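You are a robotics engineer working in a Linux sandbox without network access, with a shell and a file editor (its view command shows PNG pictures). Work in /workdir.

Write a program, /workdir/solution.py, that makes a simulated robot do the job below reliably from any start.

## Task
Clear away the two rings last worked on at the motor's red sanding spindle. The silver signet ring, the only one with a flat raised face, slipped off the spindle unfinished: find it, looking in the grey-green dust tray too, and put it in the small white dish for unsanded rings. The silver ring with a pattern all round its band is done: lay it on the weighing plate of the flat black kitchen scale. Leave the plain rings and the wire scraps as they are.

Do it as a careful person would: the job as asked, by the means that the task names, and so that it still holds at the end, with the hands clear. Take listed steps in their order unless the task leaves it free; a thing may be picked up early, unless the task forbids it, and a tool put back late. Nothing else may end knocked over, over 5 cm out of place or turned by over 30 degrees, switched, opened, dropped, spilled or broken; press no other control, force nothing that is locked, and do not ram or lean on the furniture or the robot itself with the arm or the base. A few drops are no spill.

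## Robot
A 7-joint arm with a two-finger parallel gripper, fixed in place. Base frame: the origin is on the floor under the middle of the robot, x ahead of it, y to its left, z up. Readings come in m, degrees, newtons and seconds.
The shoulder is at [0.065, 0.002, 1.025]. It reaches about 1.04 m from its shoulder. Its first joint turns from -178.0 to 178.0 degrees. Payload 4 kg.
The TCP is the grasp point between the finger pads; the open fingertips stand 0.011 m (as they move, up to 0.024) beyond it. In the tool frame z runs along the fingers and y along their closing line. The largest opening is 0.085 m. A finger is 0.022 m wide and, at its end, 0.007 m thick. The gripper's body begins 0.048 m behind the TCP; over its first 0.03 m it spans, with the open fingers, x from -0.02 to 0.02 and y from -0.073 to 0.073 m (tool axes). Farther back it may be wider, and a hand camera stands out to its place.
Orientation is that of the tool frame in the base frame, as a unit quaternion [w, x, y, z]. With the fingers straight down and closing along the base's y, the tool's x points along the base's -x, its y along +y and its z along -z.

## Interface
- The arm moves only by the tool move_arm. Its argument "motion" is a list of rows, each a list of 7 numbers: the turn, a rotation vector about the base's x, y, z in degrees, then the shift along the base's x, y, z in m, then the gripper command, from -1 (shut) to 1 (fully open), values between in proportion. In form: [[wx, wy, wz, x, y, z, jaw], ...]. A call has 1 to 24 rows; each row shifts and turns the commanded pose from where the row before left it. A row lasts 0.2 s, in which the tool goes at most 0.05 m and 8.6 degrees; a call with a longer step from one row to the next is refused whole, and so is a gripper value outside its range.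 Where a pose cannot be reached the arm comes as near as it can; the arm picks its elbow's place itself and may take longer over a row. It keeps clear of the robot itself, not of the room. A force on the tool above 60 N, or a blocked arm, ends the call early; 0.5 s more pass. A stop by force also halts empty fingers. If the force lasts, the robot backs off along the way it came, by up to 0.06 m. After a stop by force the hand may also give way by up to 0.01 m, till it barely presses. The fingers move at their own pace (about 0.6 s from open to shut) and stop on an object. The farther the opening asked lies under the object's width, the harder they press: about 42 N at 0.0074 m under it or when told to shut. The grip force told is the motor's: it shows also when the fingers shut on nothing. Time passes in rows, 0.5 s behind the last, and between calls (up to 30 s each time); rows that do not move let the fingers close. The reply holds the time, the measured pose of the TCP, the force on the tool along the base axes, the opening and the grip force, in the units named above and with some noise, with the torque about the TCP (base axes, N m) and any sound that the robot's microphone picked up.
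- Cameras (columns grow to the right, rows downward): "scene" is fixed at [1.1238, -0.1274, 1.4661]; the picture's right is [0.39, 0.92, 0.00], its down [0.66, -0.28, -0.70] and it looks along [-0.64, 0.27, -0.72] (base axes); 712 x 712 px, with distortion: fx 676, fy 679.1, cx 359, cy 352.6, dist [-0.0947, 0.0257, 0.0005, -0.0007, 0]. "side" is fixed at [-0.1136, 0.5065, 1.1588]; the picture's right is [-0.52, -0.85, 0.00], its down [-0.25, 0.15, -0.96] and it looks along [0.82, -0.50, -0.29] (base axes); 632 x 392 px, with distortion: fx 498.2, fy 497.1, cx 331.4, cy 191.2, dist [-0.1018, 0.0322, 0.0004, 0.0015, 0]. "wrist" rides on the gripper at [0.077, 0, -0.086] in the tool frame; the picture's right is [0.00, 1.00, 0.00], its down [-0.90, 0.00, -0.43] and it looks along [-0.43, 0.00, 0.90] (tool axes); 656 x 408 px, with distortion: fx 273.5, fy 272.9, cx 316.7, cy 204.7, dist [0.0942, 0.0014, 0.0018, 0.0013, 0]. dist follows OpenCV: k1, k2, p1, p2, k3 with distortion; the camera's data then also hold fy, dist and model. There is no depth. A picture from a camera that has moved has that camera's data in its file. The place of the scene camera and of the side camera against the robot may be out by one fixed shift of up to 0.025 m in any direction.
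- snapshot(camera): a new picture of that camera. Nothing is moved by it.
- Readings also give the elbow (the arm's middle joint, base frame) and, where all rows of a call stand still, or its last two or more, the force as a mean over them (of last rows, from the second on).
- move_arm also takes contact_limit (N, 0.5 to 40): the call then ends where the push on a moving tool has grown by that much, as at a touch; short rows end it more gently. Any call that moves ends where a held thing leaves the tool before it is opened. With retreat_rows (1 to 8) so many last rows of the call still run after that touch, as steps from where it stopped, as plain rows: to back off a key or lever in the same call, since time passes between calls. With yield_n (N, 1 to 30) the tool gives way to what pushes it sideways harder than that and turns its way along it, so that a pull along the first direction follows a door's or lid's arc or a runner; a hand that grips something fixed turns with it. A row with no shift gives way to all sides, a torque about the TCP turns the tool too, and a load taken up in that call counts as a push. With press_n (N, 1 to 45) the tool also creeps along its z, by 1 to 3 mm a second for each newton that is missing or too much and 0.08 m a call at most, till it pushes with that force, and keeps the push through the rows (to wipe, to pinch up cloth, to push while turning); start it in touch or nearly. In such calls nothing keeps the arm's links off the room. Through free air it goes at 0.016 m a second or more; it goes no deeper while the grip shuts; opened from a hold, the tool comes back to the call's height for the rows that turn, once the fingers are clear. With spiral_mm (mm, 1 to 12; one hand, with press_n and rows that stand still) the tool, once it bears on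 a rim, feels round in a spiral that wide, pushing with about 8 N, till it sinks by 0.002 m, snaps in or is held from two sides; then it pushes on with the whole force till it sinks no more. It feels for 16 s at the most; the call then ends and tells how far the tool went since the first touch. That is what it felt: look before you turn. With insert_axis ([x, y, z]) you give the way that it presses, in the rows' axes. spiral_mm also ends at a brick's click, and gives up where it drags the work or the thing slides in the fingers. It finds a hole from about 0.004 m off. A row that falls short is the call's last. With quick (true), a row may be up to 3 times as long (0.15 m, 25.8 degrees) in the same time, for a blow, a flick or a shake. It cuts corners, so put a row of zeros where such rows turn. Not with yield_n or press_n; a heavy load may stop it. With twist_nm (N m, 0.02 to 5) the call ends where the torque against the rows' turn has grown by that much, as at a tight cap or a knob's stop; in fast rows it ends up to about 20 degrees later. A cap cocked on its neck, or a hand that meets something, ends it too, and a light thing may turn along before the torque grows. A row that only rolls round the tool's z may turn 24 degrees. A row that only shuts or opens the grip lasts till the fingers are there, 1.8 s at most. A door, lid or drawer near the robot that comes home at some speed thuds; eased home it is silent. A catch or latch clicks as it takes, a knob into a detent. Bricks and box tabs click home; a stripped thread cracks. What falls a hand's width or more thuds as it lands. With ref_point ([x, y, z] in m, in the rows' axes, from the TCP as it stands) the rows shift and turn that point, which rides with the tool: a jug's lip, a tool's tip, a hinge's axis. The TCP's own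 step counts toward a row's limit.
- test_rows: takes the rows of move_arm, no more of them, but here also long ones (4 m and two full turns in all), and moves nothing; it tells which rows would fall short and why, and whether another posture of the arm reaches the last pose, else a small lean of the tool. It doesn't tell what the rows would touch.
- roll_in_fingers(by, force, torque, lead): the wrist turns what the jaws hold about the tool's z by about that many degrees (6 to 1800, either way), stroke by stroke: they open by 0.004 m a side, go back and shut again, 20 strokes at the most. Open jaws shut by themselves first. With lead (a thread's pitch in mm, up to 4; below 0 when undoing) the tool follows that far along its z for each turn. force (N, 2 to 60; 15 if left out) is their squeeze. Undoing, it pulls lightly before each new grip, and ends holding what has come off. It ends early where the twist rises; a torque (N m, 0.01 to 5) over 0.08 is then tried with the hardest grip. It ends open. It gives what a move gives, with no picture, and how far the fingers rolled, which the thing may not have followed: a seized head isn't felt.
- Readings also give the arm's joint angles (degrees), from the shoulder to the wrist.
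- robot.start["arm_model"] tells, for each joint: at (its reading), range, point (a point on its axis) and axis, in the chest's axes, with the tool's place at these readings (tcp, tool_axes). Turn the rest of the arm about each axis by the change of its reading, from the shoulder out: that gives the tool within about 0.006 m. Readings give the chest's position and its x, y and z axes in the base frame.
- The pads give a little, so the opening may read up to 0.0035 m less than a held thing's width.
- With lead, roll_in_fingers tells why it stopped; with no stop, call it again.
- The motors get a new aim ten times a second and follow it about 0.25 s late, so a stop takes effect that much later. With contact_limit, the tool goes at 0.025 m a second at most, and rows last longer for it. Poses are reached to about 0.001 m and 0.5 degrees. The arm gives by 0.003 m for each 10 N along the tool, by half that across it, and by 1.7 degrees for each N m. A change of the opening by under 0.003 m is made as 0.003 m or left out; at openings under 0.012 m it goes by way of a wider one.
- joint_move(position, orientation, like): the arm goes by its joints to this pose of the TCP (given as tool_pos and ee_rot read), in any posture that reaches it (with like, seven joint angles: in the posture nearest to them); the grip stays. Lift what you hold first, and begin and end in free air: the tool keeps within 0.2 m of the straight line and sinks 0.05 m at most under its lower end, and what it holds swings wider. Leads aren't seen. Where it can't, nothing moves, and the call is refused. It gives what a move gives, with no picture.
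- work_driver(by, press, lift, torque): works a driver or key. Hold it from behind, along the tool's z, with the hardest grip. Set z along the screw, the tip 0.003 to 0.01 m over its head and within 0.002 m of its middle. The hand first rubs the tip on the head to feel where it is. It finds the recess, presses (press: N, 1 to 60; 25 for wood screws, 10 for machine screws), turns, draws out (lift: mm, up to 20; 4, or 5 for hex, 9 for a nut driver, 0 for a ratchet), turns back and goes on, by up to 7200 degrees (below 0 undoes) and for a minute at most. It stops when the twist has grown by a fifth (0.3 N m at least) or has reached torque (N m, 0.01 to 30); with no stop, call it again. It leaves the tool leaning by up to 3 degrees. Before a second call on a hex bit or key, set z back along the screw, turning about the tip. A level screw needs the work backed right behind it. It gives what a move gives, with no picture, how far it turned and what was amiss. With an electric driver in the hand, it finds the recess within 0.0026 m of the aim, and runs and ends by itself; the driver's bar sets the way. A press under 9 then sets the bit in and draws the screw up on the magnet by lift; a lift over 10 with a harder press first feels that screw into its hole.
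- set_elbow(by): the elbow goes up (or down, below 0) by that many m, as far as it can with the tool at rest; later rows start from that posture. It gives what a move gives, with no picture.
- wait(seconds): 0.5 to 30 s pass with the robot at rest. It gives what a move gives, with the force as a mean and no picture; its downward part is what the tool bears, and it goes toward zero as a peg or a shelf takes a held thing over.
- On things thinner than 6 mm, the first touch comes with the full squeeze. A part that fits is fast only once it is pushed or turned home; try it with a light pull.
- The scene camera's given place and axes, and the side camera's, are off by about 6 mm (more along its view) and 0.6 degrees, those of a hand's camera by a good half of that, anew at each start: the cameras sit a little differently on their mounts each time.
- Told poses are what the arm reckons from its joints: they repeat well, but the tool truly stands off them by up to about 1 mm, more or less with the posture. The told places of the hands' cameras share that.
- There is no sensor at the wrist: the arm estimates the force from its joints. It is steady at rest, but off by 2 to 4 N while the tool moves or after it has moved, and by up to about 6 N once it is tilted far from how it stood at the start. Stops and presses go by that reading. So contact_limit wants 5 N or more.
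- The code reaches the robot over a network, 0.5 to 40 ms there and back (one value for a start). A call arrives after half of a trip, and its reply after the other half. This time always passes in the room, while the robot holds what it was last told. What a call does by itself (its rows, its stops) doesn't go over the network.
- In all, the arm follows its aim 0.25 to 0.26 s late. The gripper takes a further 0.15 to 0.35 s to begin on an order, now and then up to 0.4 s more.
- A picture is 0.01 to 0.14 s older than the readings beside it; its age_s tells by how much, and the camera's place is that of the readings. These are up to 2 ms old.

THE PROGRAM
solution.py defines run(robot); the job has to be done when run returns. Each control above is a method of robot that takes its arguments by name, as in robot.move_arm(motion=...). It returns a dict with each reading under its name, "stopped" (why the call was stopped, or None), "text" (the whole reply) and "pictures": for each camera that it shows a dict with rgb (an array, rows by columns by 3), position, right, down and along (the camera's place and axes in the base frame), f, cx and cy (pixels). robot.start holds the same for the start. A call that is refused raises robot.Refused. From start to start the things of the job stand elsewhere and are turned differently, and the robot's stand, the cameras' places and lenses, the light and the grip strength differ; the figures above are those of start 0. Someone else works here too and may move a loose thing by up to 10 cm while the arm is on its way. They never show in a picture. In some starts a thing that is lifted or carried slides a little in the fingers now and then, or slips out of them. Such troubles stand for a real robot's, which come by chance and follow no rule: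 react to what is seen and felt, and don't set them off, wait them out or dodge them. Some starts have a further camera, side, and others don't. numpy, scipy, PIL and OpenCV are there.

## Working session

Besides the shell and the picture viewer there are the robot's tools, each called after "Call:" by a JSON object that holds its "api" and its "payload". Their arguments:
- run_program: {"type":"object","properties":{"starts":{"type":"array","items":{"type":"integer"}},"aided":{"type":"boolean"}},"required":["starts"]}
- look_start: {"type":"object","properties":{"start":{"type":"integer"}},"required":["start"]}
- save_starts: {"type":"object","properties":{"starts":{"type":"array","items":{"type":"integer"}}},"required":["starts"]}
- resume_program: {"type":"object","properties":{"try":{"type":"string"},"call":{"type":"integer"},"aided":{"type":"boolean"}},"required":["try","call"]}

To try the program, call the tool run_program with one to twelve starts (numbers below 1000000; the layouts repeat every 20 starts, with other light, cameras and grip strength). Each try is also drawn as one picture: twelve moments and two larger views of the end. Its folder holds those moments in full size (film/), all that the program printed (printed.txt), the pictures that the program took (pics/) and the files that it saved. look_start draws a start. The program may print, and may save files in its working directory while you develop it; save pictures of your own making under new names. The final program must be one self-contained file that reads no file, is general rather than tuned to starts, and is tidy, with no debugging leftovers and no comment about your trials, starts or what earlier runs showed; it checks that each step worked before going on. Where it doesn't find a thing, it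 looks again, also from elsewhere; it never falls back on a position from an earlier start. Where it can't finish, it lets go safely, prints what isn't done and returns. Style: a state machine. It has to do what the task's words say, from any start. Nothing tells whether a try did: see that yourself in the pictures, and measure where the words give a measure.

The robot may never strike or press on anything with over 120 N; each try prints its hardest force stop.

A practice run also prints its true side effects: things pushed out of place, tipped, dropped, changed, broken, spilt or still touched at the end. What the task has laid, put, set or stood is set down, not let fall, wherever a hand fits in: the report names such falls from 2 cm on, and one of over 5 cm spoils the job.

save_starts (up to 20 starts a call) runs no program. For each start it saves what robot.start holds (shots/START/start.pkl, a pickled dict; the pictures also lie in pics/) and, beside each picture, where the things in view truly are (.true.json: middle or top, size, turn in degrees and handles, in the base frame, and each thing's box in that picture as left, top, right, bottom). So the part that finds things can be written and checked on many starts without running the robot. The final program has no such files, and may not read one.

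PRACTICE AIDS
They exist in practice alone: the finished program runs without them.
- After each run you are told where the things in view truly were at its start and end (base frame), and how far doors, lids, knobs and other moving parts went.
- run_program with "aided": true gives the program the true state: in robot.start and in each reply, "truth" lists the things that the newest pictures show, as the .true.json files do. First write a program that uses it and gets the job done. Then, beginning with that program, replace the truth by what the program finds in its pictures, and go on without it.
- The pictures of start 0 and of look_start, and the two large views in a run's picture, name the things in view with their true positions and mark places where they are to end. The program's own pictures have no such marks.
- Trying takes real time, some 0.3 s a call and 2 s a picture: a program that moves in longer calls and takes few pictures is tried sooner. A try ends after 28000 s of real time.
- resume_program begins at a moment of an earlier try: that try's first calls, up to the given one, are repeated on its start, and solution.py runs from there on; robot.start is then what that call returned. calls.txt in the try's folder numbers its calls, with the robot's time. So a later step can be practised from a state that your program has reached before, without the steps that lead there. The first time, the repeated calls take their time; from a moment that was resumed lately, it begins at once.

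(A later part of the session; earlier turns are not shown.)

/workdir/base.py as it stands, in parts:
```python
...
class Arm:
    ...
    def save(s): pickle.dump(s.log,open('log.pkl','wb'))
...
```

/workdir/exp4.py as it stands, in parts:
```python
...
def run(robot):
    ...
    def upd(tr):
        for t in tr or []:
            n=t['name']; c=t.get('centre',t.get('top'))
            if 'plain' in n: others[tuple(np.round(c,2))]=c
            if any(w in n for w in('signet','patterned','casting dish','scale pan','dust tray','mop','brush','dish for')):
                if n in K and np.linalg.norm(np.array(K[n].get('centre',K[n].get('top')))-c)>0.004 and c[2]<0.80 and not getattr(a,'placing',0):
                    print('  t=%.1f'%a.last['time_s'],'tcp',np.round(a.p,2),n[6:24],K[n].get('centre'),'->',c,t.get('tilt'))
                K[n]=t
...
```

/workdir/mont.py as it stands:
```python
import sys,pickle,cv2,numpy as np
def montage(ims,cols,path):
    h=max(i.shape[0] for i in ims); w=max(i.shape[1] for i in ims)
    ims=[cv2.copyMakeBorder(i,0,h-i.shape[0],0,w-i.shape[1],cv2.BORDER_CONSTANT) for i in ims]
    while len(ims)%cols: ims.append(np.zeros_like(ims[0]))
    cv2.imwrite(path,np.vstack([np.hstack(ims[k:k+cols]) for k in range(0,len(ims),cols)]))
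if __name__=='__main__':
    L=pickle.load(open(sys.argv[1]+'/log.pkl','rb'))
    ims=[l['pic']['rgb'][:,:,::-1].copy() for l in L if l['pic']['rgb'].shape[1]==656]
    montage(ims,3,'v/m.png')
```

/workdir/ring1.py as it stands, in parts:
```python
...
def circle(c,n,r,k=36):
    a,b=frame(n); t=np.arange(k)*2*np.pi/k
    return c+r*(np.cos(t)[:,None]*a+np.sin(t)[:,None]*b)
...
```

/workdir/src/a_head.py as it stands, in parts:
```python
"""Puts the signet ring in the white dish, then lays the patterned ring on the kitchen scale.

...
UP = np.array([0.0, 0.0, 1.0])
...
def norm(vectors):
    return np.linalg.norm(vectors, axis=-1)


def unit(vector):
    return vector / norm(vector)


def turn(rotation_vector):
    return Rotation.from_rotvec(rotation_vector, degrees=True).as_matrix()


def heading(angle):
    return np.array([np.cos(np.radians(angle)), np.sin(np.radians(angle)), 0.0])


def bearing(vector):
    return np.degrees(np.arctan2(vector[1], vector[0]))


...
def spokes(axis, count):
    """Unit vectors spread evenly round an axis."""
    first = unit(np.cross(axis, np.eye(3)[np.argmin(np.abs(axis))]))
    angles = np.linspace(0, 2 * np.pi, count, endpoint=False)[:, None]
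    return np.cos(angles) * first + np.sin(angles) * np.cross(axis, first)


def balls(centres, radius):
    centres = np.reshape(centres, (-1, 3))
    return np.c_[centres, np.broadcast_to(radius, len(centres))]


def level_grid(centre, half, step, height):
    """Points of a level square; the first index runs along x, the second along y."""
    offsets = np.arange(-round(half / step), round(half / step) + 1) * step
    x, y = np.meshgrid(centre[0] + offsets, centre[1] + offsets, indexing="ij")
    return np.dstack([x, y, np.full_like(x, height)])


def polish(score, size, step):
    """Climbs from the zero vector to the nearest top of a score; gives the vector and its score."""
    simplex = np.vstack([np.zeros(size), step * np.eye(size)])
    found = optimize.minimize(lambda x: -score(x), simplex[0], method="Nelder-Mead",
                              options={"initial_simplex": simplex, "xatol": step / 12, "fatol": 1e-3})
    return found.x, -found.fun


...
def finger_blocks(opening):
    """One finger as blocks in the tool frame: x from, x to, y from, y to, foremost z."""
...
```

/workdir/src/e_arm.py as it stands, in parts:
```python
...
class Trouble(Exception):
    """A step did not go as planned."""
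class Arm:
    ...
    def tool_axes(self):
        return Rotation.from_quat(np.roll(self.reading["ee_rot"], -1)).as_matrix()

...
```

```bash
cd /workdir/src && cat > b_cam.py <<'E'
# ---------------------------------------------------------------- the hand's camera

class View:
    """One picture of the hand's camera and where it was taken."""

    def __init__(self, picture, tcp, tool_axes, opening, mount):
        self.rgb = np.ascontiguousarray(picture["rgb"], dtype=np.uint8)
        self.grey = cv2.cvtColor(self.rgb, cv2.COLOR_RGB2GRAY)
        self.log_grey = np.log(self.grey.astype(np.float32) + 12)
        self.focal = np.array([picture["f"], picture.get("fy", picture["f"])])
        self.middle = np.array([picture["cx"], picture["cy"]])
        self.distortion = np.array(picture.get("dist", np.zeros(5)), float)
        self.tcp, self.tool_axes, self.opening = np.array(tcp), tool_axes, opening
        self.told_place = self.tcp + tool_axes @ mount
        self.told_axes = np.column_stack([picture["right"], picture["down"], picture["along"]])
        self.place = self.axes = self.unhidden = None

    def correct(self, error):
        """Applies the mount's error (a shift and a turn, in the camera's axes) and masks the fingers."""
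        self.place = self.told_place + self.told_axes @ error[:3]
        self.axes = self.told_axes @ Rotation.from_rotvec(error[3:6]).as_matrix()
        self.unhidden = np.zeros(self.grey.shape, np.float32)
        self.unhidden[5:-3, 3:-3] = 1
        for x0, x1, y0, y1, z in finger_blocks(self.opening) + 0.003 * np.array([-1, 1, -1, 1, 1]):
            for side in (-1, 1):
                corners = np.array(list(itertools.product((x0, x1), (side * y0, side * y1), (z, -0.065))))
                pixels = self.project(self.tcp + corners @ self.tool_axes.T)
                cv2.fillConvexPoly(self.unhidden, cv2.convexHull(pixels.astype(np.int32)), 0)

    def project(self, points):
        x, y, depth = np.moveaxis((points - self.place) @ self.axes, -1, 0)
        x, y = (np.clip(value / np.maximum(depth, 1e-3), -3, 3) for value in (x, y))
        k1, k2, p1, p2, k3 = self.distortion
        r2 = x * x + y * y
        radial = np.maximum(1 + r2 * (k1 + r2 * (k2 + r2 * k3)), 0.6)
        bent = np.stack([x * radial + 2 * p1 * x * y + p2 * (r2 + 2 * x * x),
                         y * radial + 2 * p2 * x * y + p1 * (r2 + 2 * y * y)], axis=-1)
        return (bent * self.focal + self.middle).astype(np.float32)

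    def rays(self, pixels):
        """Directions through some pixels, in the camera's axes."""
        bent = ((pixels - self.middle) / self.focal).reshape(-1, 1, 2)
        return np.c_[cv2.undistortPoints(bent, np.eye(3), self.distortion)[:, 0], np.ones(len(bent))]

    def sample(self, image, points):
        """The image's values at some points of the room, and which of the points are in sight."""
        shape = points.shape[:-1]
        pixels = self.project(points).reshape(-1, shape[-1], 2)
        values = cv2.remap(image, pixels, None, cv2.INTER_LINEAR)
        seen = cv2.remap(self.unhidden, pixels, None, cv2.INTER_NEAREST)
        return values.reshape(shape + image.shape[2:]), seen.reshape(shape)

    def landmarks(self, level):
        """Rays and descriptors of the marks on a level plane."""
        height = self.place[2] - level
        grid = level_grid(self.place - self.axes[:, 2] * height / self.axes[2, 2], height, height / 300, level)
        image, seen = self.sample(self.grey, grid)
        marks, descriptors = cv2.SIFT_create(700, contrastThreshold=0.02).detectAndCompute(image, seen.astype(np.uint8))
        if len(marks) < 2:
            return np.zeros((0, 3)), None
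        points = grid[0, 0] + np.array([(mark.pt[1], mark.pt[0], 0) for mark in marks]) * height / 300
        return self.rays(self.project(points)), descriptors


def on_level(places, directions, level):
    return places + directions * ((level - places[:, 2]) / directions[:, 2])[:, None]


class Camera:
    """Takes pictures, and learns from them how the camera truly sits on the hand."""

    def __init__(self, arm):
        self.arm = arm
        first = arm.robot.start["pictures"]["wrist"]
        self.mount = arm.tool_axes.T @ (np.array(first["position"]) - arm.reading["tool_pos"])
        self.error = np.zeros(6)
        self.views = []

    def shoot(self):
        picture = self.arm.robot.snapshot(camera="wrist")["pictures"]["wrist"]
        view = View(picture, self.arm.reading["tool_pos"], self.arm.tool_axes, self.arm.width, self.mount)
        view.correct(self.error)
        self.views.append(view)
        return view

    def calibrate(self, level):
        """Fits the mount and the bench's level so that the marks on the bench agree; gives the level."""
        marks = [view.landmarks(level) for view in self.views]
        indices, rays = [], []
        for i, j in itertools.combinations([k for k, mark in enumerate(marks) if len(mark[0])], 2):
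            for best, second in cv2.BFMatcher().knnMatch(marks[i][1], marks[j][1], k=2):
                if best.distance < 0.7 * second.distance:
                    indices.append((i, j))
                    rays.append((marks[i][0][best.queryIdx], marks[j][0][best.trainIdx]))
        if len(rays) < 60:
            raise Trouble("the pictures have too little in common")
        rays = np.array(rays)
        places = np.array([view.told_place for view in self.views])[indices]
        axes = np.array([view.told_axes for view in self.views])[indices]

        def misfit(fit, chosen=slice(None)):
            turned = rays[chosen] @ Rotation.from_rotvec(fit[3:6]).as_matrix().T
            directions = np.einsum("nkij,nkj->nki", axes[chosen], turned)
            origins = places[chosen] + axes[chosen] @ fit[:3]
            first, second = (on_level(origins[:, k], directions[:, k], fit[6]) for k in (0, 1))
            return 1000 * (first - second)[:, :2]

        level = max(level + np.arange(-0.2, 0.2, 0.005), key=lambda z: np.sum(norm(misfit(np.r_[self.error, z])) < 12))
        fit = np.r_[self.error, level]
        for gate, softness in ((25, 3.0), (5, 0.5)):
            chosen = norm(misfit(fit)) < gate
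            if chosen.sum() < 40:
                raise Trouble("the pictures show no bench")
            fit = optimize.least_squares(lambda x: misfit(x, chosen).ravel(), fit, loss="cauchy",
                                         f_scale=softness, x_scale=0.001).x
        self.error = fit[:6]
        for view in self.views:
            view.correct(self.error)
        return fit[6]


E
cat > /workdir/dv.py <<'E'
import pickle,glob,sys,time,types,os
import numpy as np,cv2
from mont import montage
SRC=[f for f in sorted(glob.glob('/workdir/src/[a-y]_*.py'))]
S=types.ModuleType('S'); sys.modules['S']=S
exec(compile(''.join(open(f).read() for f in SRC),'S','exec'),S.__dict__)
from scipy.spatial.transform import Rotation as Rot
RUNS=sorted(glob.glob('/workdir/runs/00[78]_*'))
def tool(st): return Rot.from_quat(np.roll(st['ee_rot'],-1)).as_matrix()
def load(path,cal=True):
    L=pickle.load(open(path+'/log.pkl','rb'))
    cam=S.Camera.__new__(S.Camera); l=L[0]
    cam.mount=tool(l['state']).T@(l['pic']['position']-l['state']['tool_pos']); cam.error=np.zeros(6); level=0.76
    if cal and os.path.exists(path+'/cal.npy'):
        x=np.load(path+'/cal.npy'); cam.error=x[:6]; level=x[6]
    V=[]
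    for l in L:
        v=S.View(l['pic'],l['state']['tool_pos'],tool(l['state']),l['state']['grip_width'],cam.mount); v.correct(cam.error); v.tag=l['tag']; v.truth=l['truth']; V.append(v)
    cam.views=V
    T={}
    for l in L:
        for t in l['truth'] or []:
            t['c']=np.array(t.get('centre',t.get('top'))); T[t['name'],tuple(np.round(t['c']/0.008)) if 'plain' in t['name'] or 'wire' in t['name'] else 0]=t
    return cam,V,level,list(T.values())
def get(T,w): return [t for t in T if w in t['name']][0]
def get_exact(T,w): return [t for t in T if w==t['name']][0]
E
cd /workdir && cat > t_cal.py <<'E'
from dv import *
for path in RUNS:
    cam,V,level,T=load(path,False); out=[]
    for n in (7,15,len(V)):
        cam.views=V[:n]; t0=time.time(); level=cam.calibrate(level if n>7 else 0.72)
        out.append('%s z%.1f %.0fs'%(np.round(np.r_[cam.error[:3]*1000,np.degrees(cam.error[3:])*10],1),level*1000,time.time()-t0))
        if n==7: np.save(path+'/cal7.npy',np.r_[cam.error,level])
        if n==15: np.save(path+'/cal.npy',np.r_[cam.error,level])
    print(path[-4:],' | '.join(out))
E
python3 t_cal.py
```

```text
art0 [-0.2  1.3  2.7  1.9  4.5  0.1] z760.0 1s | [-0.6  1.1  1.7  1.2  4.7 -0.1] z760.9 1s | [-0.7  1.   1.7  0.9  5.   0.1] z760.9 4s
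art3 [ 2.9 -4.7 -1.1 -2.4 -0.2  0.9] z759.9 1s | [ 2.6 -3.9 -0.6 -1.4  0.1  1.1] z759.8 1s | [ 2.7 -3.8 -0.7 -1.3  0.   1. ] z760.0 4s
t101 [-0.2 -0.3 -3.9 -3.1 -1.3 -0.4] z760.5 1s | [-0.6 -0.5 -3.8 -3.5 -0.8 -0.6] z760.5 1s | [-0.7 -0.5 -3.6 -3.7 -0.7 -0.4] z760.5 4s
t102 [ 2.9  2.7  4.7 -0.4 -1.6 -2.8] z758.6 1s | [ 2.2  2.3  3.3 -1.1 -0.7 -2.8] z760.1 1s | [ 2.   3.2  2.8 -0.2 -0.5 -2.8] z760.8 4s
t104 [ 0.2 -0.7  0.1  1.9 -0.  -3.6] z760.2 1s | [ 0.2 -0.9 -0.5  1.4  0.1 -3.8] z761.0 1s | [ 0.1 -1.  -0.2  1.3  0.3 -3.6] z760.9 4s
t105 [ 2.9 -1.8 -4.1 -0.4 -2.9 -0.3] z761.6 1s | [ 1.9 -3.2 -3.9 -2.  -1.8 -0.3] z761.2 1s | [ 1.9 -3.3 -3.9 -2.1 -1.8 -0.3] z761.0 4s
t106 [ 1.1  0.   5.7  0.5 -2.  -1.3] z761.0 1s | [ 0.3 -0.6  5.7 -0.3 -1.  -1.4] z761.0 1s | [-0.1 -0.8  5.8 -0.5 -0.7 -1.3] z760.8 4s
t107 [-0.2  1.6 -8.   2.7 -2.2  3.4] z760.8 1s | [-0.7  0.9 -7.9  1.9 -1.6  3.4] z760.7 1s | [-0.6  1.  -7.9  1.9 -1.8  3.1] z760.8 4s
t111 [ 1.1  1.5 -6.   0.6  0.5  0.8] z761.5 1s | [ 0.5  0.9 -6.3 -0.1  1.2  0.7] z761.6 1s | [ 0.1  1.1 -6.   0.4  1.4  0.5] z761.4 5s
t112 [-1.8 -0.7  2.2  0.9  3.1 -6. ] z762.5 1s | [-1.3 -1.5  3.5  0.3  2.6 -6. ] z760.9 2s | [-1.6 -1.3  3.1  0.4  3.  -6. ] z761.1 5s
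t114 [ 1.8  1.6 -0.7  2.5 -1.8 -0.3] z759.6 1s | [ 1.1  1.2 -1.4  1.7 -1.  -0.3] z760.8 2s | [ 0.7  1.  -1.5  1.3 -0.4 -0.1] z760.8 6s
t116 [ 3.9 -2.4  3.  -0.1  0.2 -2.7] z760.0 1s | [ 4.2 -2.5  3.1 -0.5 -0.1 -3. ] z760.6 2s | [ 4.1 -2.1  3.   0.1 -0.  -3.1] z760.8 6s
```

```bash
cd /workdir && cat > t_mos.py <<'E'
from dv import *
ims=[]
for path in RUNS[2:10]:
    cam,V,level,T=load(path); V=V[:7]
    g=S.level_grid([0.62,0.2],0.45,0.002,level+0.018)
    A=[v.sample(v.rgb,g) for v in V]; I=np.array([a for a,b in A],'f4'); W=np.array([b for a,b in A])
    I[W==0]=np.nan
    import warnings; warnings.simplefilter('ignore')
    m=np.nan_to_num(np.nanmedian(I,0)); ims.append(m[::-1,::-1,::-1].astype('u1'))
    def col(c,z=None):
        P=S.level_grid(c,0.008,0.002,c[2] if z is None else z); r=[]
        for v in V:
            a,b=v.sample(v.rgb,P)
            if b.all(): r.append(a.reshape(-1,3).mean(0))
        return np.round(np.median(r,0)).astype(int).tolist() if r else None
    o=get(T,'scale pan')['c']
    print(path[-3:],'dish',col(get(T,'casting')['c']),'scale',col(o),'lcd',col(o+[-0.108,0.028,0]),'paper',col(o+[0.17,0.3,-0.017]),'wood',col(o+[0.05,0.115,-0.018]),'tray',col(o+[0.0,0.42,0.01]),'floor',col(o+[0.06,0.5,-0.014]),'spin',col(o+[-0.047,0.54,0.067]),'mop',col(get(T,'mop')['c']+[0.01,0.01,0.008]))
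montage(ims,4,'v/m.png')
E
python3 t_mos.py
```

```text
101 dish [241, 245, 242] scale [53, 50, 48] lcd [150, 158, 140] paper [213, 210, 210] wood [85, 69, 57] tray [133, 141, 130] floor [187, 174, 155] spin [153, 102, 97] mop [95, 54, 57]
102 dish [251, 250, 244] scale [49, 48, 47] lcd [147, 155, 141] paper [210, 209, 216] wood [82, 68, 58] tray [137, 146, 139] floor [185, 176, 161] spin [155, 104, 102] mop [93, 55, 60]
104 dish [254, 251, 241] scale [55, 52, 50] lcd [149, 154, 137] paper [224, 219, 220] wood [88, 70, 59] tray [144, 154, 144] floor [206, 192, 172] spin [166, 109, 104] mop [98, 57, 60]
105 dish [238, 243, 239] scale [50, 49, 47] lcd [149, 160, 141] paper [217, 219, 220] wood [86, 72, 60] tray [143, 152, 138] floor [190, 183, 163] spin [163, 113, 107] mop [96, 57, 60]
106 dish [255, 248, 237] scale [48, 44, 41] lcd [137, 140, 124] paper [208, 197, 198] wood [79, 61, 50] tray [122, 125, 116] floor [191, 173, 154] spin [162, 104, 101] mop [92, 51, 54]
107 dish [253, 254, 253] scale [57, 56, 58] lcd [157, 170, 158] paper [213, 217, 230] wood [84, 71, 63] tray [132, 142, 139] floor [174, 169, 160] spin [143, 100, 101] mop [90, 55, 63]
111 dish [241, 246, 244] scale [49, 51, 52] lcd [151, 169, 158] paper [211, 220, 230] wood [83, 74, 66] tray [139, 154, 150] floor [186, 186, 174] spin [149, 106, 107] mop [94, 58, 66]
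112 dish [244, 231, 215] scale [45, 41, 39] lcd [135, 138, 122] paper [199, 190, 192] wood [78, 61, 51] tray [126, 130, 121] floor [175, 159, 142] spin [151, 98, 95] mop [86, 47, 51]
```

View /workdir/v/m.png

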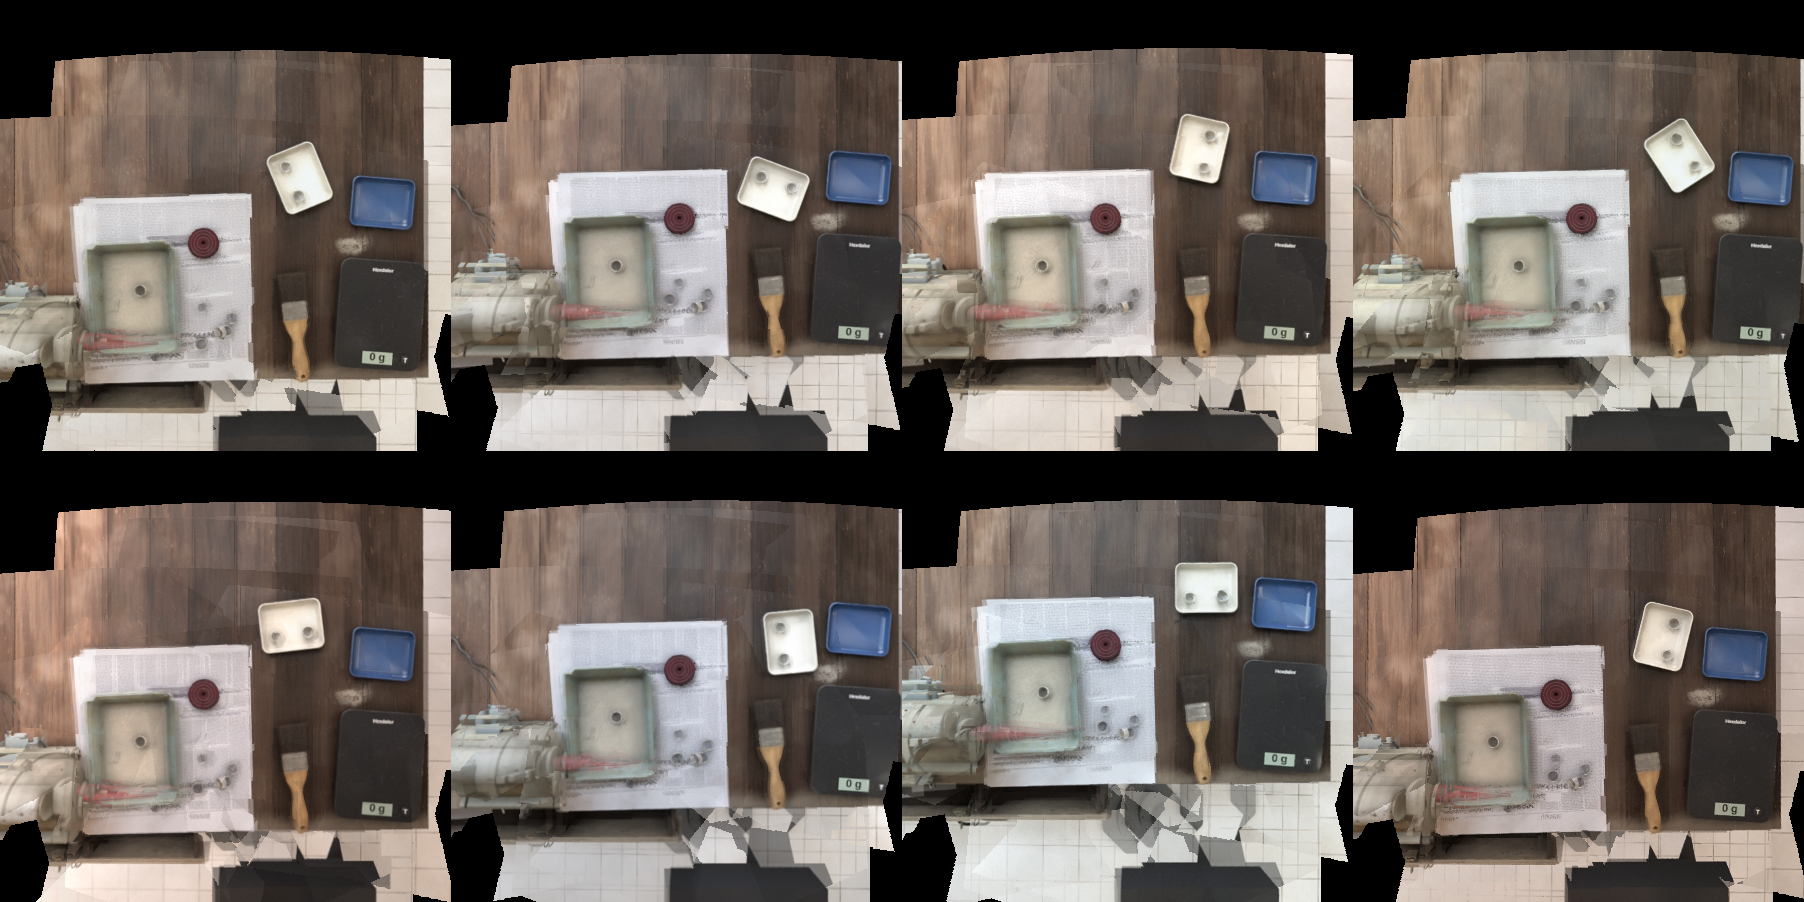

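```bash
cd /workdir/src && cat > c_things.py <<'E'
# ---------------------------------------------------------------- dish, scale, tray and spindle

def ramp(value, zero, one):
    return np.clip((value - zero) / (one - zero), 0, 1)


def white_of(views):
    """The colour that white things take in these pictures."""
    pixels = np.vstack([view.rgb[view.unhidden > 0][::7] for view in views]).astype(np.float32)
    low, high = np.percentile(pixels.sum(axis=1), [75, 95])
    return pixels[(pixels.sum(axis=1) >= low) & (pixels.sum(axis=1) <= high)].mean(axis=0)


def tones(view, white):
    """Lightness, and red and blue against green, of each pixel."""
    colour = (cv2.GaussianBlur(view.rgb.astype(np.float32), (0, 0), 1.0) + 2) / white
    return colour.mean(axis=-1), np.log(colour[..., 0] / colour[..., 1]), np.log(colour[..., 2] / colour[..., 1])


def whiteness(light, red, blue):
    return ramp(light, 0.5, 0.8) * ramp(np.hypot(red, blue), 0.3, 0.15)


def blackness(light, red, blue):
    return ramp(light, 0.6, 0.35) * ramp(np.abs(red - blue), 0.3, 0.12)


def greenness(light, red, blue):
    return ramp(light, 0.15, 0.3) * ramp(-red - blue, 0.02, 0.09) * ramp(-red, -0.03, 0.02)


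def blueness(light, red, blue):
    return ramp(blue - red, 0.2, 0.5)


def redness(light, red, blue):
    return ramp(red + blue, 0.1, 0.25) * ramp(red, 0.1, 0.25) * ramp(light, 0.15, 0.25)


@dataclass(frozen=True)
class Kind:
    """A thing with a rounded oblong outline; wall is how far its floor lies inside that outline."""
    name: str
    length: float
    width: float
    top: float
    floor: float
    wall: float
    colour: object
    coloured_insets: tuple


WHITE_DISH = Kind("white dish", 0.125, 0.100, 0.018, 0.003, 0.010, whiteness, (0.004, 0.012, 0.025))
BLUE_DISH = Kind("blue dish", 0.125, 0.100, 0.018, 0.003, 0.010, blueness, (0.004, 0.012, 0.025))
SCALE = Kind("kitchen scale", 0.220, 0.170, 0.0175, 0.0175, 0.0, blackness, (0.006, 0.04, 0.06))
TRAY = Kind("dust tray", 0.207, 0.163, 0.044, 0.003, 0.020, greenness, (0.004, 0.009))


@dataclass
class Box:
    """Where a thing of some kind stands; its middle lies at the bench's level."""
    kind: Kind
    middle: np.ndarray
    yaw: float
    score: float = 0.0

    def outline(self, inset, height, spacing=0.004):
        """Points along the outline drawn in by the inset, and the direction of its normal at each."""
        corner = max(0.015 - inset, 0.002)
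        half = np.array([self.kind.length, self.kind.width, 0]) / 2 - (inset + corner) * np.array([1, 1, 0])
        corners = half * np.array([[1, 1, 0], [-1, 1, 0], [-1, -1, 0], [1, -1, 0]])
        points, normals = [], []
        for k in range(4):
            start, end = corners[k - 1], corners[k]
            run = np.linspace(start, end, int(norm(end - start) / spacing) + 2)
            for centre, angle in [(p, 90 * k) for p in run] + [(end, 90 * k + a) for a in (22, 45, 68)]:
                points.append(centre + corner * heading(angle))
                normals.append(angle + self.yaw)
        return self.middle + height * UP + np.array(points) @ turn(self.yaw * UP).T, np.radians(normals)

    def depth_inside(self, point):
        along, across, _ = np.abs((point - self.middle) @ turn(self.yaw * UP))
        return min(self.kind.length / 2 - along, self.kind.width / 2 - across)

    def obstacles(self):
        shares = np.linspace(0, 1, 2 + int((self.kind.top - self.kind.floor) / 0.008))
        return np.vstack([balls(self.outline(0.002 + share * self.kind.wall,
                                             self.kind.top - 0.002 - share * (self.kind.top - self.kind.floor),
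                                             0.005)[0], 0.003) for share in shares])


def level_maps(views, white, kind, grid):
    """Edge directions (as doubled angles) and the kind's colour on a level grid, merged over the views."""
    sums, count = np.zeros((3, *grid.shape[:2]), np.float32), np.zeros(grid.shape[:2], np.float32)
    for view in views:
        blur = max(0.5, 0.0008 * view.focal[0] / (view.place[2] - grid[0, 0, 2]))
        image, seen = view.sample(cv2.GaussianBlur(view.log_grey, (0, 0), blur), grid)
        seen = cv2.erode(seen, np.ones((3, 3)))
        slope = cv2.Sobel(image, -1, 0, 1) / 8 + 1j * cv2.Sobel(image, -1, 1, 0) / 8
        edge = slope ** 2 / (np.abs(slope) ** 2 + 0.03 ** 2)
        colour = view.sample(kind.colour(*tones(view, white)).astype(np.float32), grid)[0]
        sums += seen * np.array([edge.real, edge.imag, colour])
        count += seen
    return sums / np.maximum(count, 1)


def find_box(views, white, kind, centre, half):
    """The best fit of a kind's outline and colour within a square of the bench, or None."""
    step = 0.002
    grid = level_grid(centre, half + kind.length / 2, step, centre[2] + kind.top)
    maps = level_maps(views, white, kind, grid)

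    def stencils(box):
        """For each map, the points that count and their weights."""
        rim, normals = box.outline(0.001, 0)
        inside = np.vstack([box.outline(inset, 0)[0] for inset in kind.coloured_insets])
        return [(rim, np.cos(2 * normals)), (rim, np.sin(2 * normals)), (inside, np.ones(len(inside)))]

    size = int(np.hypot(kind.length, kind.width) / 2 / step) + 2
    best = Box(kind, centre, 0.0)
    for yaw in range(0, 180, 4):
        responses = []
        for image, (points, weights) in zip(maps, stencils(Box(kind, np.zeros(3), yaw))):
            kernel = np.zeros((2 * size + 1, 2 * size + 1), np.float32)
            np.add.at(kernel, tuple(np.round(points[:, :2].T / step).astype(int) + size), weights / len(weights))
            responses.append(cv2.filter2D(image, -1, kernel, borderType=cv2.BORDER_CONSTANT))
        scores = (responses[0] + responses[1]) * responses[2]
        if scores.max() > best.score:
            best = Box(kind, grid.reshape(-1, 3)[scores.argmax()] - kind.top * UP, yaw, scores.max())

    def nudged(by):
        return Box(kind, best.middle + 0.001 * np.array([by[0], by[1], 0]), best.yaw + by[2])

    def score(by):
        means = [np.mean(weights * ndimage.map_coordinates(image, (points - grid[0, 0])[:, :2].T / step, order=1))
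                 for image, (points, weights) in zip(maps, stencils(nudged(by)))]
        return (means[0] + means[1]) * means[2]

    by, top = polish(score, 3, 1.5)
    return replace(nudged(by), score=top)


@dataclass
class Spindle:
    """The sanding spindle: its tip, and its level axis from there toward the motor."""
    tip: np.ndarray
    axis: np.ndarray
    LENGTH = 0.145

    def obstacles(self):
        """The spindle, the motor's drum, and the boxes on the drum's top and sides."""
        runs = np.arange(0, 0.17, 0.005)
        parts = [balls(self.tip + runs[:, None] * self.axis, 0.006 + 0.085 * runs)]
        side = np.cross(self.axis, UP)
        for run in np.arange(0.195, 0.5, 0.033):
            middle = self.tip + run * self.axis
            parts.append(balls(middle + 0.05 * spokes(self.axis, 8), 0.037))
            if run > 0.22:
                parts.append(balls(middle + np.array([0.1 * UP, 0.075 * side, -0.075 * side]), 0.04))
        return np.vstack(parts)


def find_spindle(views, white, centre, half):
    """Finds the red rod that hangs over the bench and fits a cone to it; None if there is none."""
    reds = [redness(*tones(view, white)).astype(np.float32) for view in views]

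    def red_share(points):
        samples = [view.sample(red, points) for view, red in zip(views, reds)]
        count = sum(seen for _, seen in samples)
        return sum(value * seen for value, seen in samples) / np.maximum(count, 3)

    room = np.array([level_grid(centre, half, 0.004, centre[2] + z) for z in np.arange(0.04, 0.16, 0.004)])
    labels, count = ndimage.label(red_share(room) > 0.7, np.ones((3, 3, 3)))
    best, best_score = None, 0.0
    runs = np.linspace(0.0, Spindle.LENGTH, 30)
    for label in range(1, count + 1):
        points = room[labels == label]
        if len(points) < 60:
            continue
        middle = points.mean(axis=0)
        direction = bearing(np.linalg.svd((points - middle)[:, :2], full_matrices=False)[2][0])
        for angle in (direction, direction + 180):

            def nudged(by):
                axis = heading(angle + by[3])
                return Spindle(middle + 0.002 * by[:3] - 0.095 * axis, axis)

            def score(by):
                spindle = nudged(by)
                core = spindle.tip + runs[:, None] * spindle.axis
                radii = (0.003 + 0.08 * runs)[:, None]
                total = []
                for view, red in zip(views, reds):
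                    across = unit(np.cross(spindle.axis, middle - view.place))
                    lines = np.array([core + k * (radii + gap) * across
                                      for k, gap in ((-0.6, 0), (0, 0), (0.6, 0), (-1, 0.004), (1, 0.004))])
                    values, seen = view.sample(red, lines)
                    total.append(np.mean((values[:3].mean(axis=0) - values[3:].mean(axis=0)) * seen.min(axis=0)))
                return np.mean(np.sort(total)[-3:])

            by, top = polish(score, 4, 2.0)
            if top > best_score:
                best, best_score = nudged(by), top
    return best, best_score


E
cd /workdir && cat > t_box.py <<'E'
from dv import *
for path in RUNS:
    cam,V,level,T=load(path); x=np.load(path+'/cal7.npy'); level=x[6]
    for v in V: v.correct(x[:6])
    W=V[:7]; white=S.white_of(W); out=[]; t0=time.time(); c=np.array([0.62,0.2,level])
    for k,n in((S.WHITE_DISH,'casting dish'),(S.BLUE_DISH,'dish for sanded rings'),(S.SCALE,'kitchen scale'),(S.TRAY,'dust tray')):
        b=S.find_box(W,white,k,c,0.45); t=get_exact(T,n)
        out.append('%.2f %s %.0f'%(b.score,np.round((b.middle-t['c'])[:2]*1000).astype(int),(b.yaw-t['yaw']+45)%90-45))
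    t1=time.time(); sp,sc=S.find_spindle(W,white,c,0.45); o=get(T,'scale pan')['c']*[1,1,0]
    print(path[-3:],white.astype(int),' | '.join(out),'| sp %.2f'%sc,np.round((sp.tip-o-[-0.047,0.423,0.845])*1000),round(S.bearing(sp.axis)),'%.1f %.1f'%(t1-t0,time.time()-t1))
E
python3 t_box.py
```

```text
rt0 [198 189 187] 0.89 [-1  0] -0 | 0.84 [-3 -2] 0 | 0.59 [-2 -2] -0 | 0.66 [-2  1] -0 | sp 0.42 [ 2.  1. -3.] 91 7.9 1.0
rt3 [215 209 203] 0.88 [1 1] 1 | 0.86 [-2 -1] 0 | 0.61 [-1 -1] -1 | 0.65 [-2  0] 1 | sp 0.15 [244.  -5. -42.] -141 8.0 0.9
101 [217 211 204] 0.89 [1 1] 0 | 0.84 [-1 -1] 0 | 0.62 [ 2 -1] -0 | 0.56 [-1  1] -1 | sp 0.58 [-0.  8. -1.] 89 7.8 1.1
102 [215 211 210] 0.88 [1 1] -0 | 0.85 [-1 -1] 0 | 0.58 [2 1] 0 | 0.65 [-2 -2] -0 | sp 0.57 [-1.  8. -9.] 90 8.1 1.1
104 [226 217 208] 0.90 [1 1] 1 | 0.85 [-1 -1] 0 | 0.65 [-1 -1] 0 | 0.63 [-2 -2] -0 | sp 0.58 [-3. 16. -9.] 89 7.8 1.1
105 [214 213 208] 0.91 [0 0] -0 | 0.83 [-3 -1] -0 | 0.57 [0 0] 1 | 0.63 [-2 -3] -0 | sp 0.57 [-2. 17. -7.] 89 7.8 1.2
106 [215 200 193] 0.89 [0 1] -0 | 0.83 [-2 -1] -0 | 0.61 [ 2 -1] 0 | 0.55 [-2 -2] -0 | sp 0.58 [1. 8. 0.] 90 8.2 1.2
107 [207 207 211] 0.90 [0 0] 0 | 0.84 [-3 -1] 0 | 0.53 [0 0] 1 | 0.64 [-2 -3] 0 | sp 0.57 [-2.  2. -8.] 89 8.3 1.1
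111 [216 220 220] 0.91 [0 1] 0 | 0.86 [-3 -1] 0 | 0.65 [-3  0] 0 | 0.72 [-2  1] -0 | sp 0.57 [-1.  9. -7.] 89 7.9 1.0
112 [200 187 180] 0.91 [0 2] 0 | 0.85 [-2  0] 0 | 0.64 [1 1] 0 | 0.57 [-2  2] -0 | sp 0.59 [-1.  8.  0.] 89 7.8 1.1
114 [210 200 192] 0.85 [1 1] -0 | 0.84 [-2 -1] 0 | 0.61 [-2 -1] -1 | 0.68 [-2  2] -1 | sp 0.51 [-1.  8. -6.] 89 7.6 0.9
116 [208 195 188] 0.87 [1 1] 1 | 0.81 [-1  0] 0 | 0.64 [-1  1] -0 | 0.63 [-2  3] -1 | sp 0.52 [-0.  7.  1.] 89 7.6 1.0
```

```bash
cd /workdir && cat > t_sp.py <<'E'
from dv import *
ims=[]
for path in (RUNS[1],RUNS[4]):
    cam,V,level,T=load(path); white=S.white_of(V[:7]); o=get(T,'scale pan')['c']*[1,1,0]; tip=o+[-0.047,0.423,0.845]
    for v in V[:4]+[V[6]]+V[7:10]+V[15:17]:
        g=S.level_grid(tip+[0,0.07,0],0.11,0.0008,0.845)[70:-70]
        im,seen=v.sample(v.rgb,g); l,r,b=S.tones(v,white)
        f=v.sample(np.dstack([S.redness(l,r,b),r/0.4,(r+b)/0.4]).astype('f4'),g)[0]
        im=im[:,:,::-1].copy(); im[seen==0]//=3; cv2.circle(im,(50,68),2,(0,255,0),-1)
        ims.append(np.hstack([im]+[cv2.cvtColor((np.clip(f[...,k],0,1)*255).astype('u1'),8) for k in (0,1)]))
montage(ims,2,'v/m.png')
E
python3 t_sp.py
```

```text
(no output)
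```

View /workdir/v/m.png

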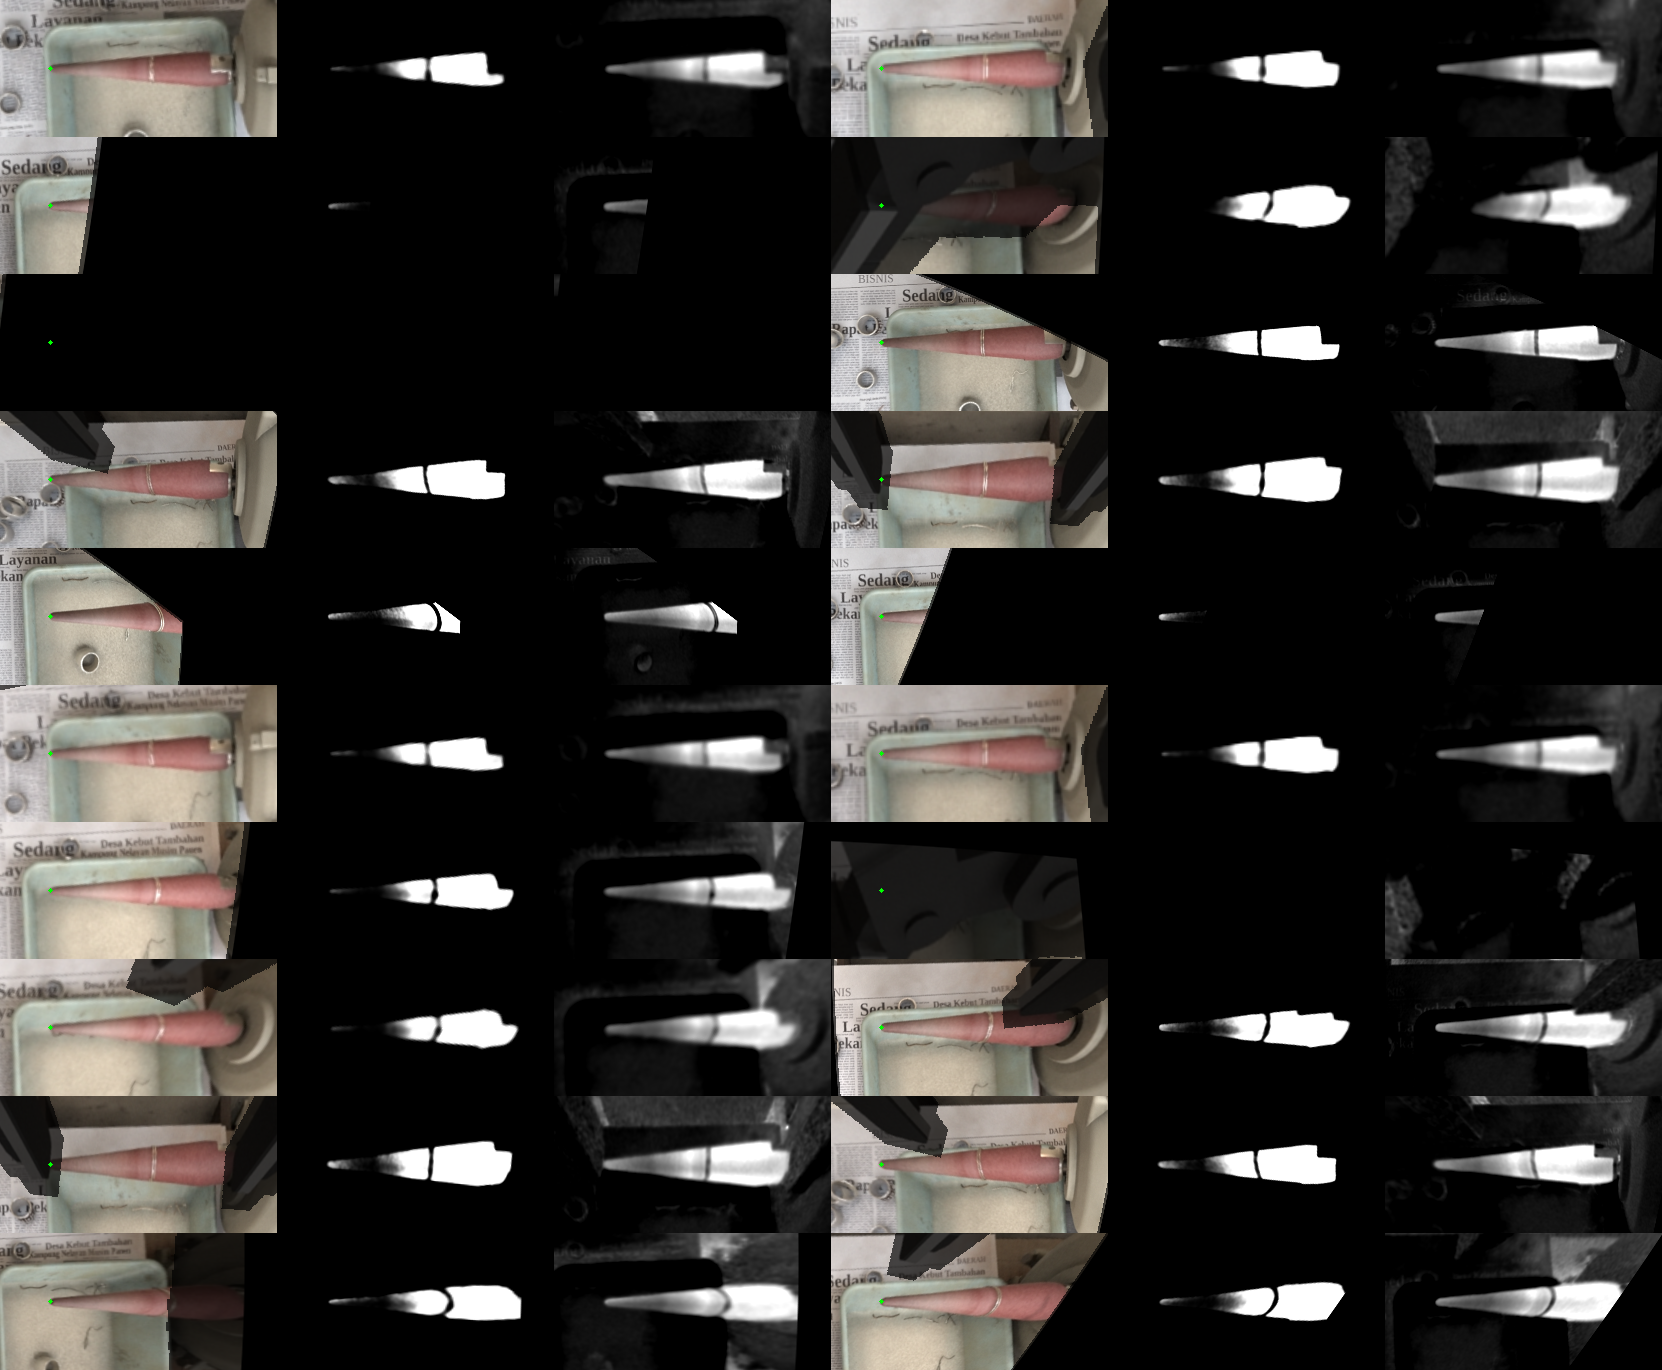

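```bash
cd /workdir/src && python3 - <<'E'
s=open('c_things.py').read()
i=s.index('def find_spindle')
s=s[:i]+'''def merged(views, images, points, least):
    """The mean of what the views show at some points; fewer than the least number of views count for less."""
    samples = [view.sample(image, points) for view, image in zip(views, images)]
    count = sum(seen for _, seen in samples)
    return sum(values * seen for values, seen in samples) / np.sqrt(np.maximum(count, 1) * np.maximum(count, least))


def fit_spindle(views, white, guess):
    """Fits the cone's flanks and tip to where the red ends in each view."""
    reds = [ramp(tones(view, white)[1], 0.04, 0.28).astype(np.float32) for view in views]
    runs = np.linspace(0.003, 0.12, 24)[:, None]
    radii = 0.002 + 0.095 * runs

    def nudged(by):
        axis = heading(bearing(guess.axis) + by[3])
        return Spindle(guess.tip + 0.08 * (guess.axis - axis) + 0.001 * by[:3], axis)

    def score(by):
        spindle = nudged(by)
        core = spindle.tip + runs * spindle.axis
        end = spindle.tip + 0.1 * runs * spindle.axis
        total = count = 0
        for view, red in zip(views, reds):
            across = unit(np.cross(spindle.axis, core[12] - view.place))
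            inner = [core + 0.6 * radii * across, core - 0.6 * radii * across, end]
            outer = [core + (radii + 0.003) * across, core - (radii + 0.003) * across, 2 * spindle.tip - end]
            values, seen = view.sample(red, np.array([inner, outer]))
            total += np.mean((values[0] - values[1]) * seen.min(axis=0))
            count += seen.min(axis=0).mean()
        return total / max(count, 2.5)

    for step in (8.0, 3.0):
        by, top = polish(score, 4, step)
        guess = replace(nudged(by), score=top)
    return guess


def find_spindle(views, white, centre, half):
    """The best cone among the red things that hang over a square of the bench."""
    reds = [redness(*tones(view, white)).astype(np.float32) for view in views]
    room = np.array([level_grid(centre, half, 0.004, centre[2] + z) for z in np.arange(0.04, 0.14, 0.004)])
    red = merged(views, reds, room, 3) > 0.7
    labels, _ = ndimage.label(ndimage.binary_dilation(red))
    sizes = np.bincount(labels[red], minlength=1)
    fits = [Spindle(centre, heading(0))]
    for label in [k for k in np.argsort(-sizes)[:3] if sizes[k] >= 30]:
        middle = room[red & (labels == label)].mean(axis=0)
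        for angle in range(0, 360, 30):
            fits.append(fit_spindle(views, white, Spindle(middle - 0.095 * heading(angle), heading(angle))))
    return max(fits, key=lambda fit: fit.score)


'''
s=s.replace("""    axis: np.ndarray
    LENGTH = 0.145
""","""    axis: np.ndarray
    score: float = 0.0
""")
s=s.replace("""        middle = room[red & (labels == label)].mean(axis=0)
        for angle in range(0, 360, 30):
            fits.append(fit_spindle(views, white, Spindle(middle - 0.095 * heading(angle), heading(angle))))
""","""        points = room[red & (labels == label)]
        middle = points.mean(axis=0)
        axis = heading(bearing(np.linalg.svd((points - middle)[:, :2], full_matrices=False)[2][0]))
        fits += [fit_spindle(views, white, Spindle(middle - 0.095 * way, way)) for way in (axis, -axis)]
""")
open('c_things.py','w').write(s)
E
cd /workdir && cat > t_sp.py <<'E'
from dv import *
for path in RUNS:
    cam,V,level,T=load(path); x=np.load(path+'/cal7.npy'); level=x[6]
    for v in V: v.correct(x[:6])
    W=V[:7]; white=S.white_of(W); c=np.array([0.62,0.2,level]); o=get(T,'scale pan')['c']*[1,1,0]
    t1=time.time(); sp=S.find_spindle(W,white,c,0.45); t2=time.time()
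    for v in V: v.correct(cam.error)
    s2=S.fit_spindle(V[:11],white,sp)
    print(path[-3:],*['sp %.2f %s %.0f'%(s.score,np.round((s.tip-o-[-0.047,0.423,0.845])*1000),S.bearing(s.axis)) for s in (sp,s2)],'%.1f %.1f'%(t2-t1,time.time()-t2))
E
python3 t_sp.py
```

```text
rt0 sp 0.64 [-1.  0. -1.] 89 sp 0.71 [-1. -1.  0.] 90 1.2 0.2
rt3 sp 0.66 [ 0.  1. -0.] 90 sp 0.73 [ 0. -0. -0.] 90 1.2 0.2
101 sp 0.67 [1. 1. 2.] 89 sp 0.75 [1. 0. 1.] 89 1.4 0.2
102 sp 0.66 [ 0.  0. -2.] 89 sp 0.72 [ 1. -0.  0.] 90 1.1 0.2
104 sp 0.66 [-0.  1. -1.] 89 sp 0.72 [ 0. -0.  1.] 89 1.2 0.2
105 sp 0.66 [ 0. -0.  1.] 89 sp 0.73 [ 0. -1.  1.] 89 1.4 0.2
106 sp 0.65 [1. 1. 3.] 90 sp 0.72 [1. 0. 2.] 89 1.4 0.2
107 sp 0.63 [-0.  0.  0.] 89 sp 0.70 [-0. -0.  1.] 89 1.2 0.2
111 sp 0.65 [-0.  0.  0.] 90 sp 0.71 [-0. -1.  2.] 89 1.2 0.2
112 sp 0.67 [-0.  1.  3.] 90 sp 0.74 [-1.  0.  1.] 90 1.2 0.2
114 sp 0.64 [-0.  1. -2.] 90 sp 0.71 [-0. -0.  1.] 89 1.2 0.2
116 sp 0.67 [-0.  2. -0.] 89 sp 0.73 [-0.  0.  1.] 89 1.2 0.2
```

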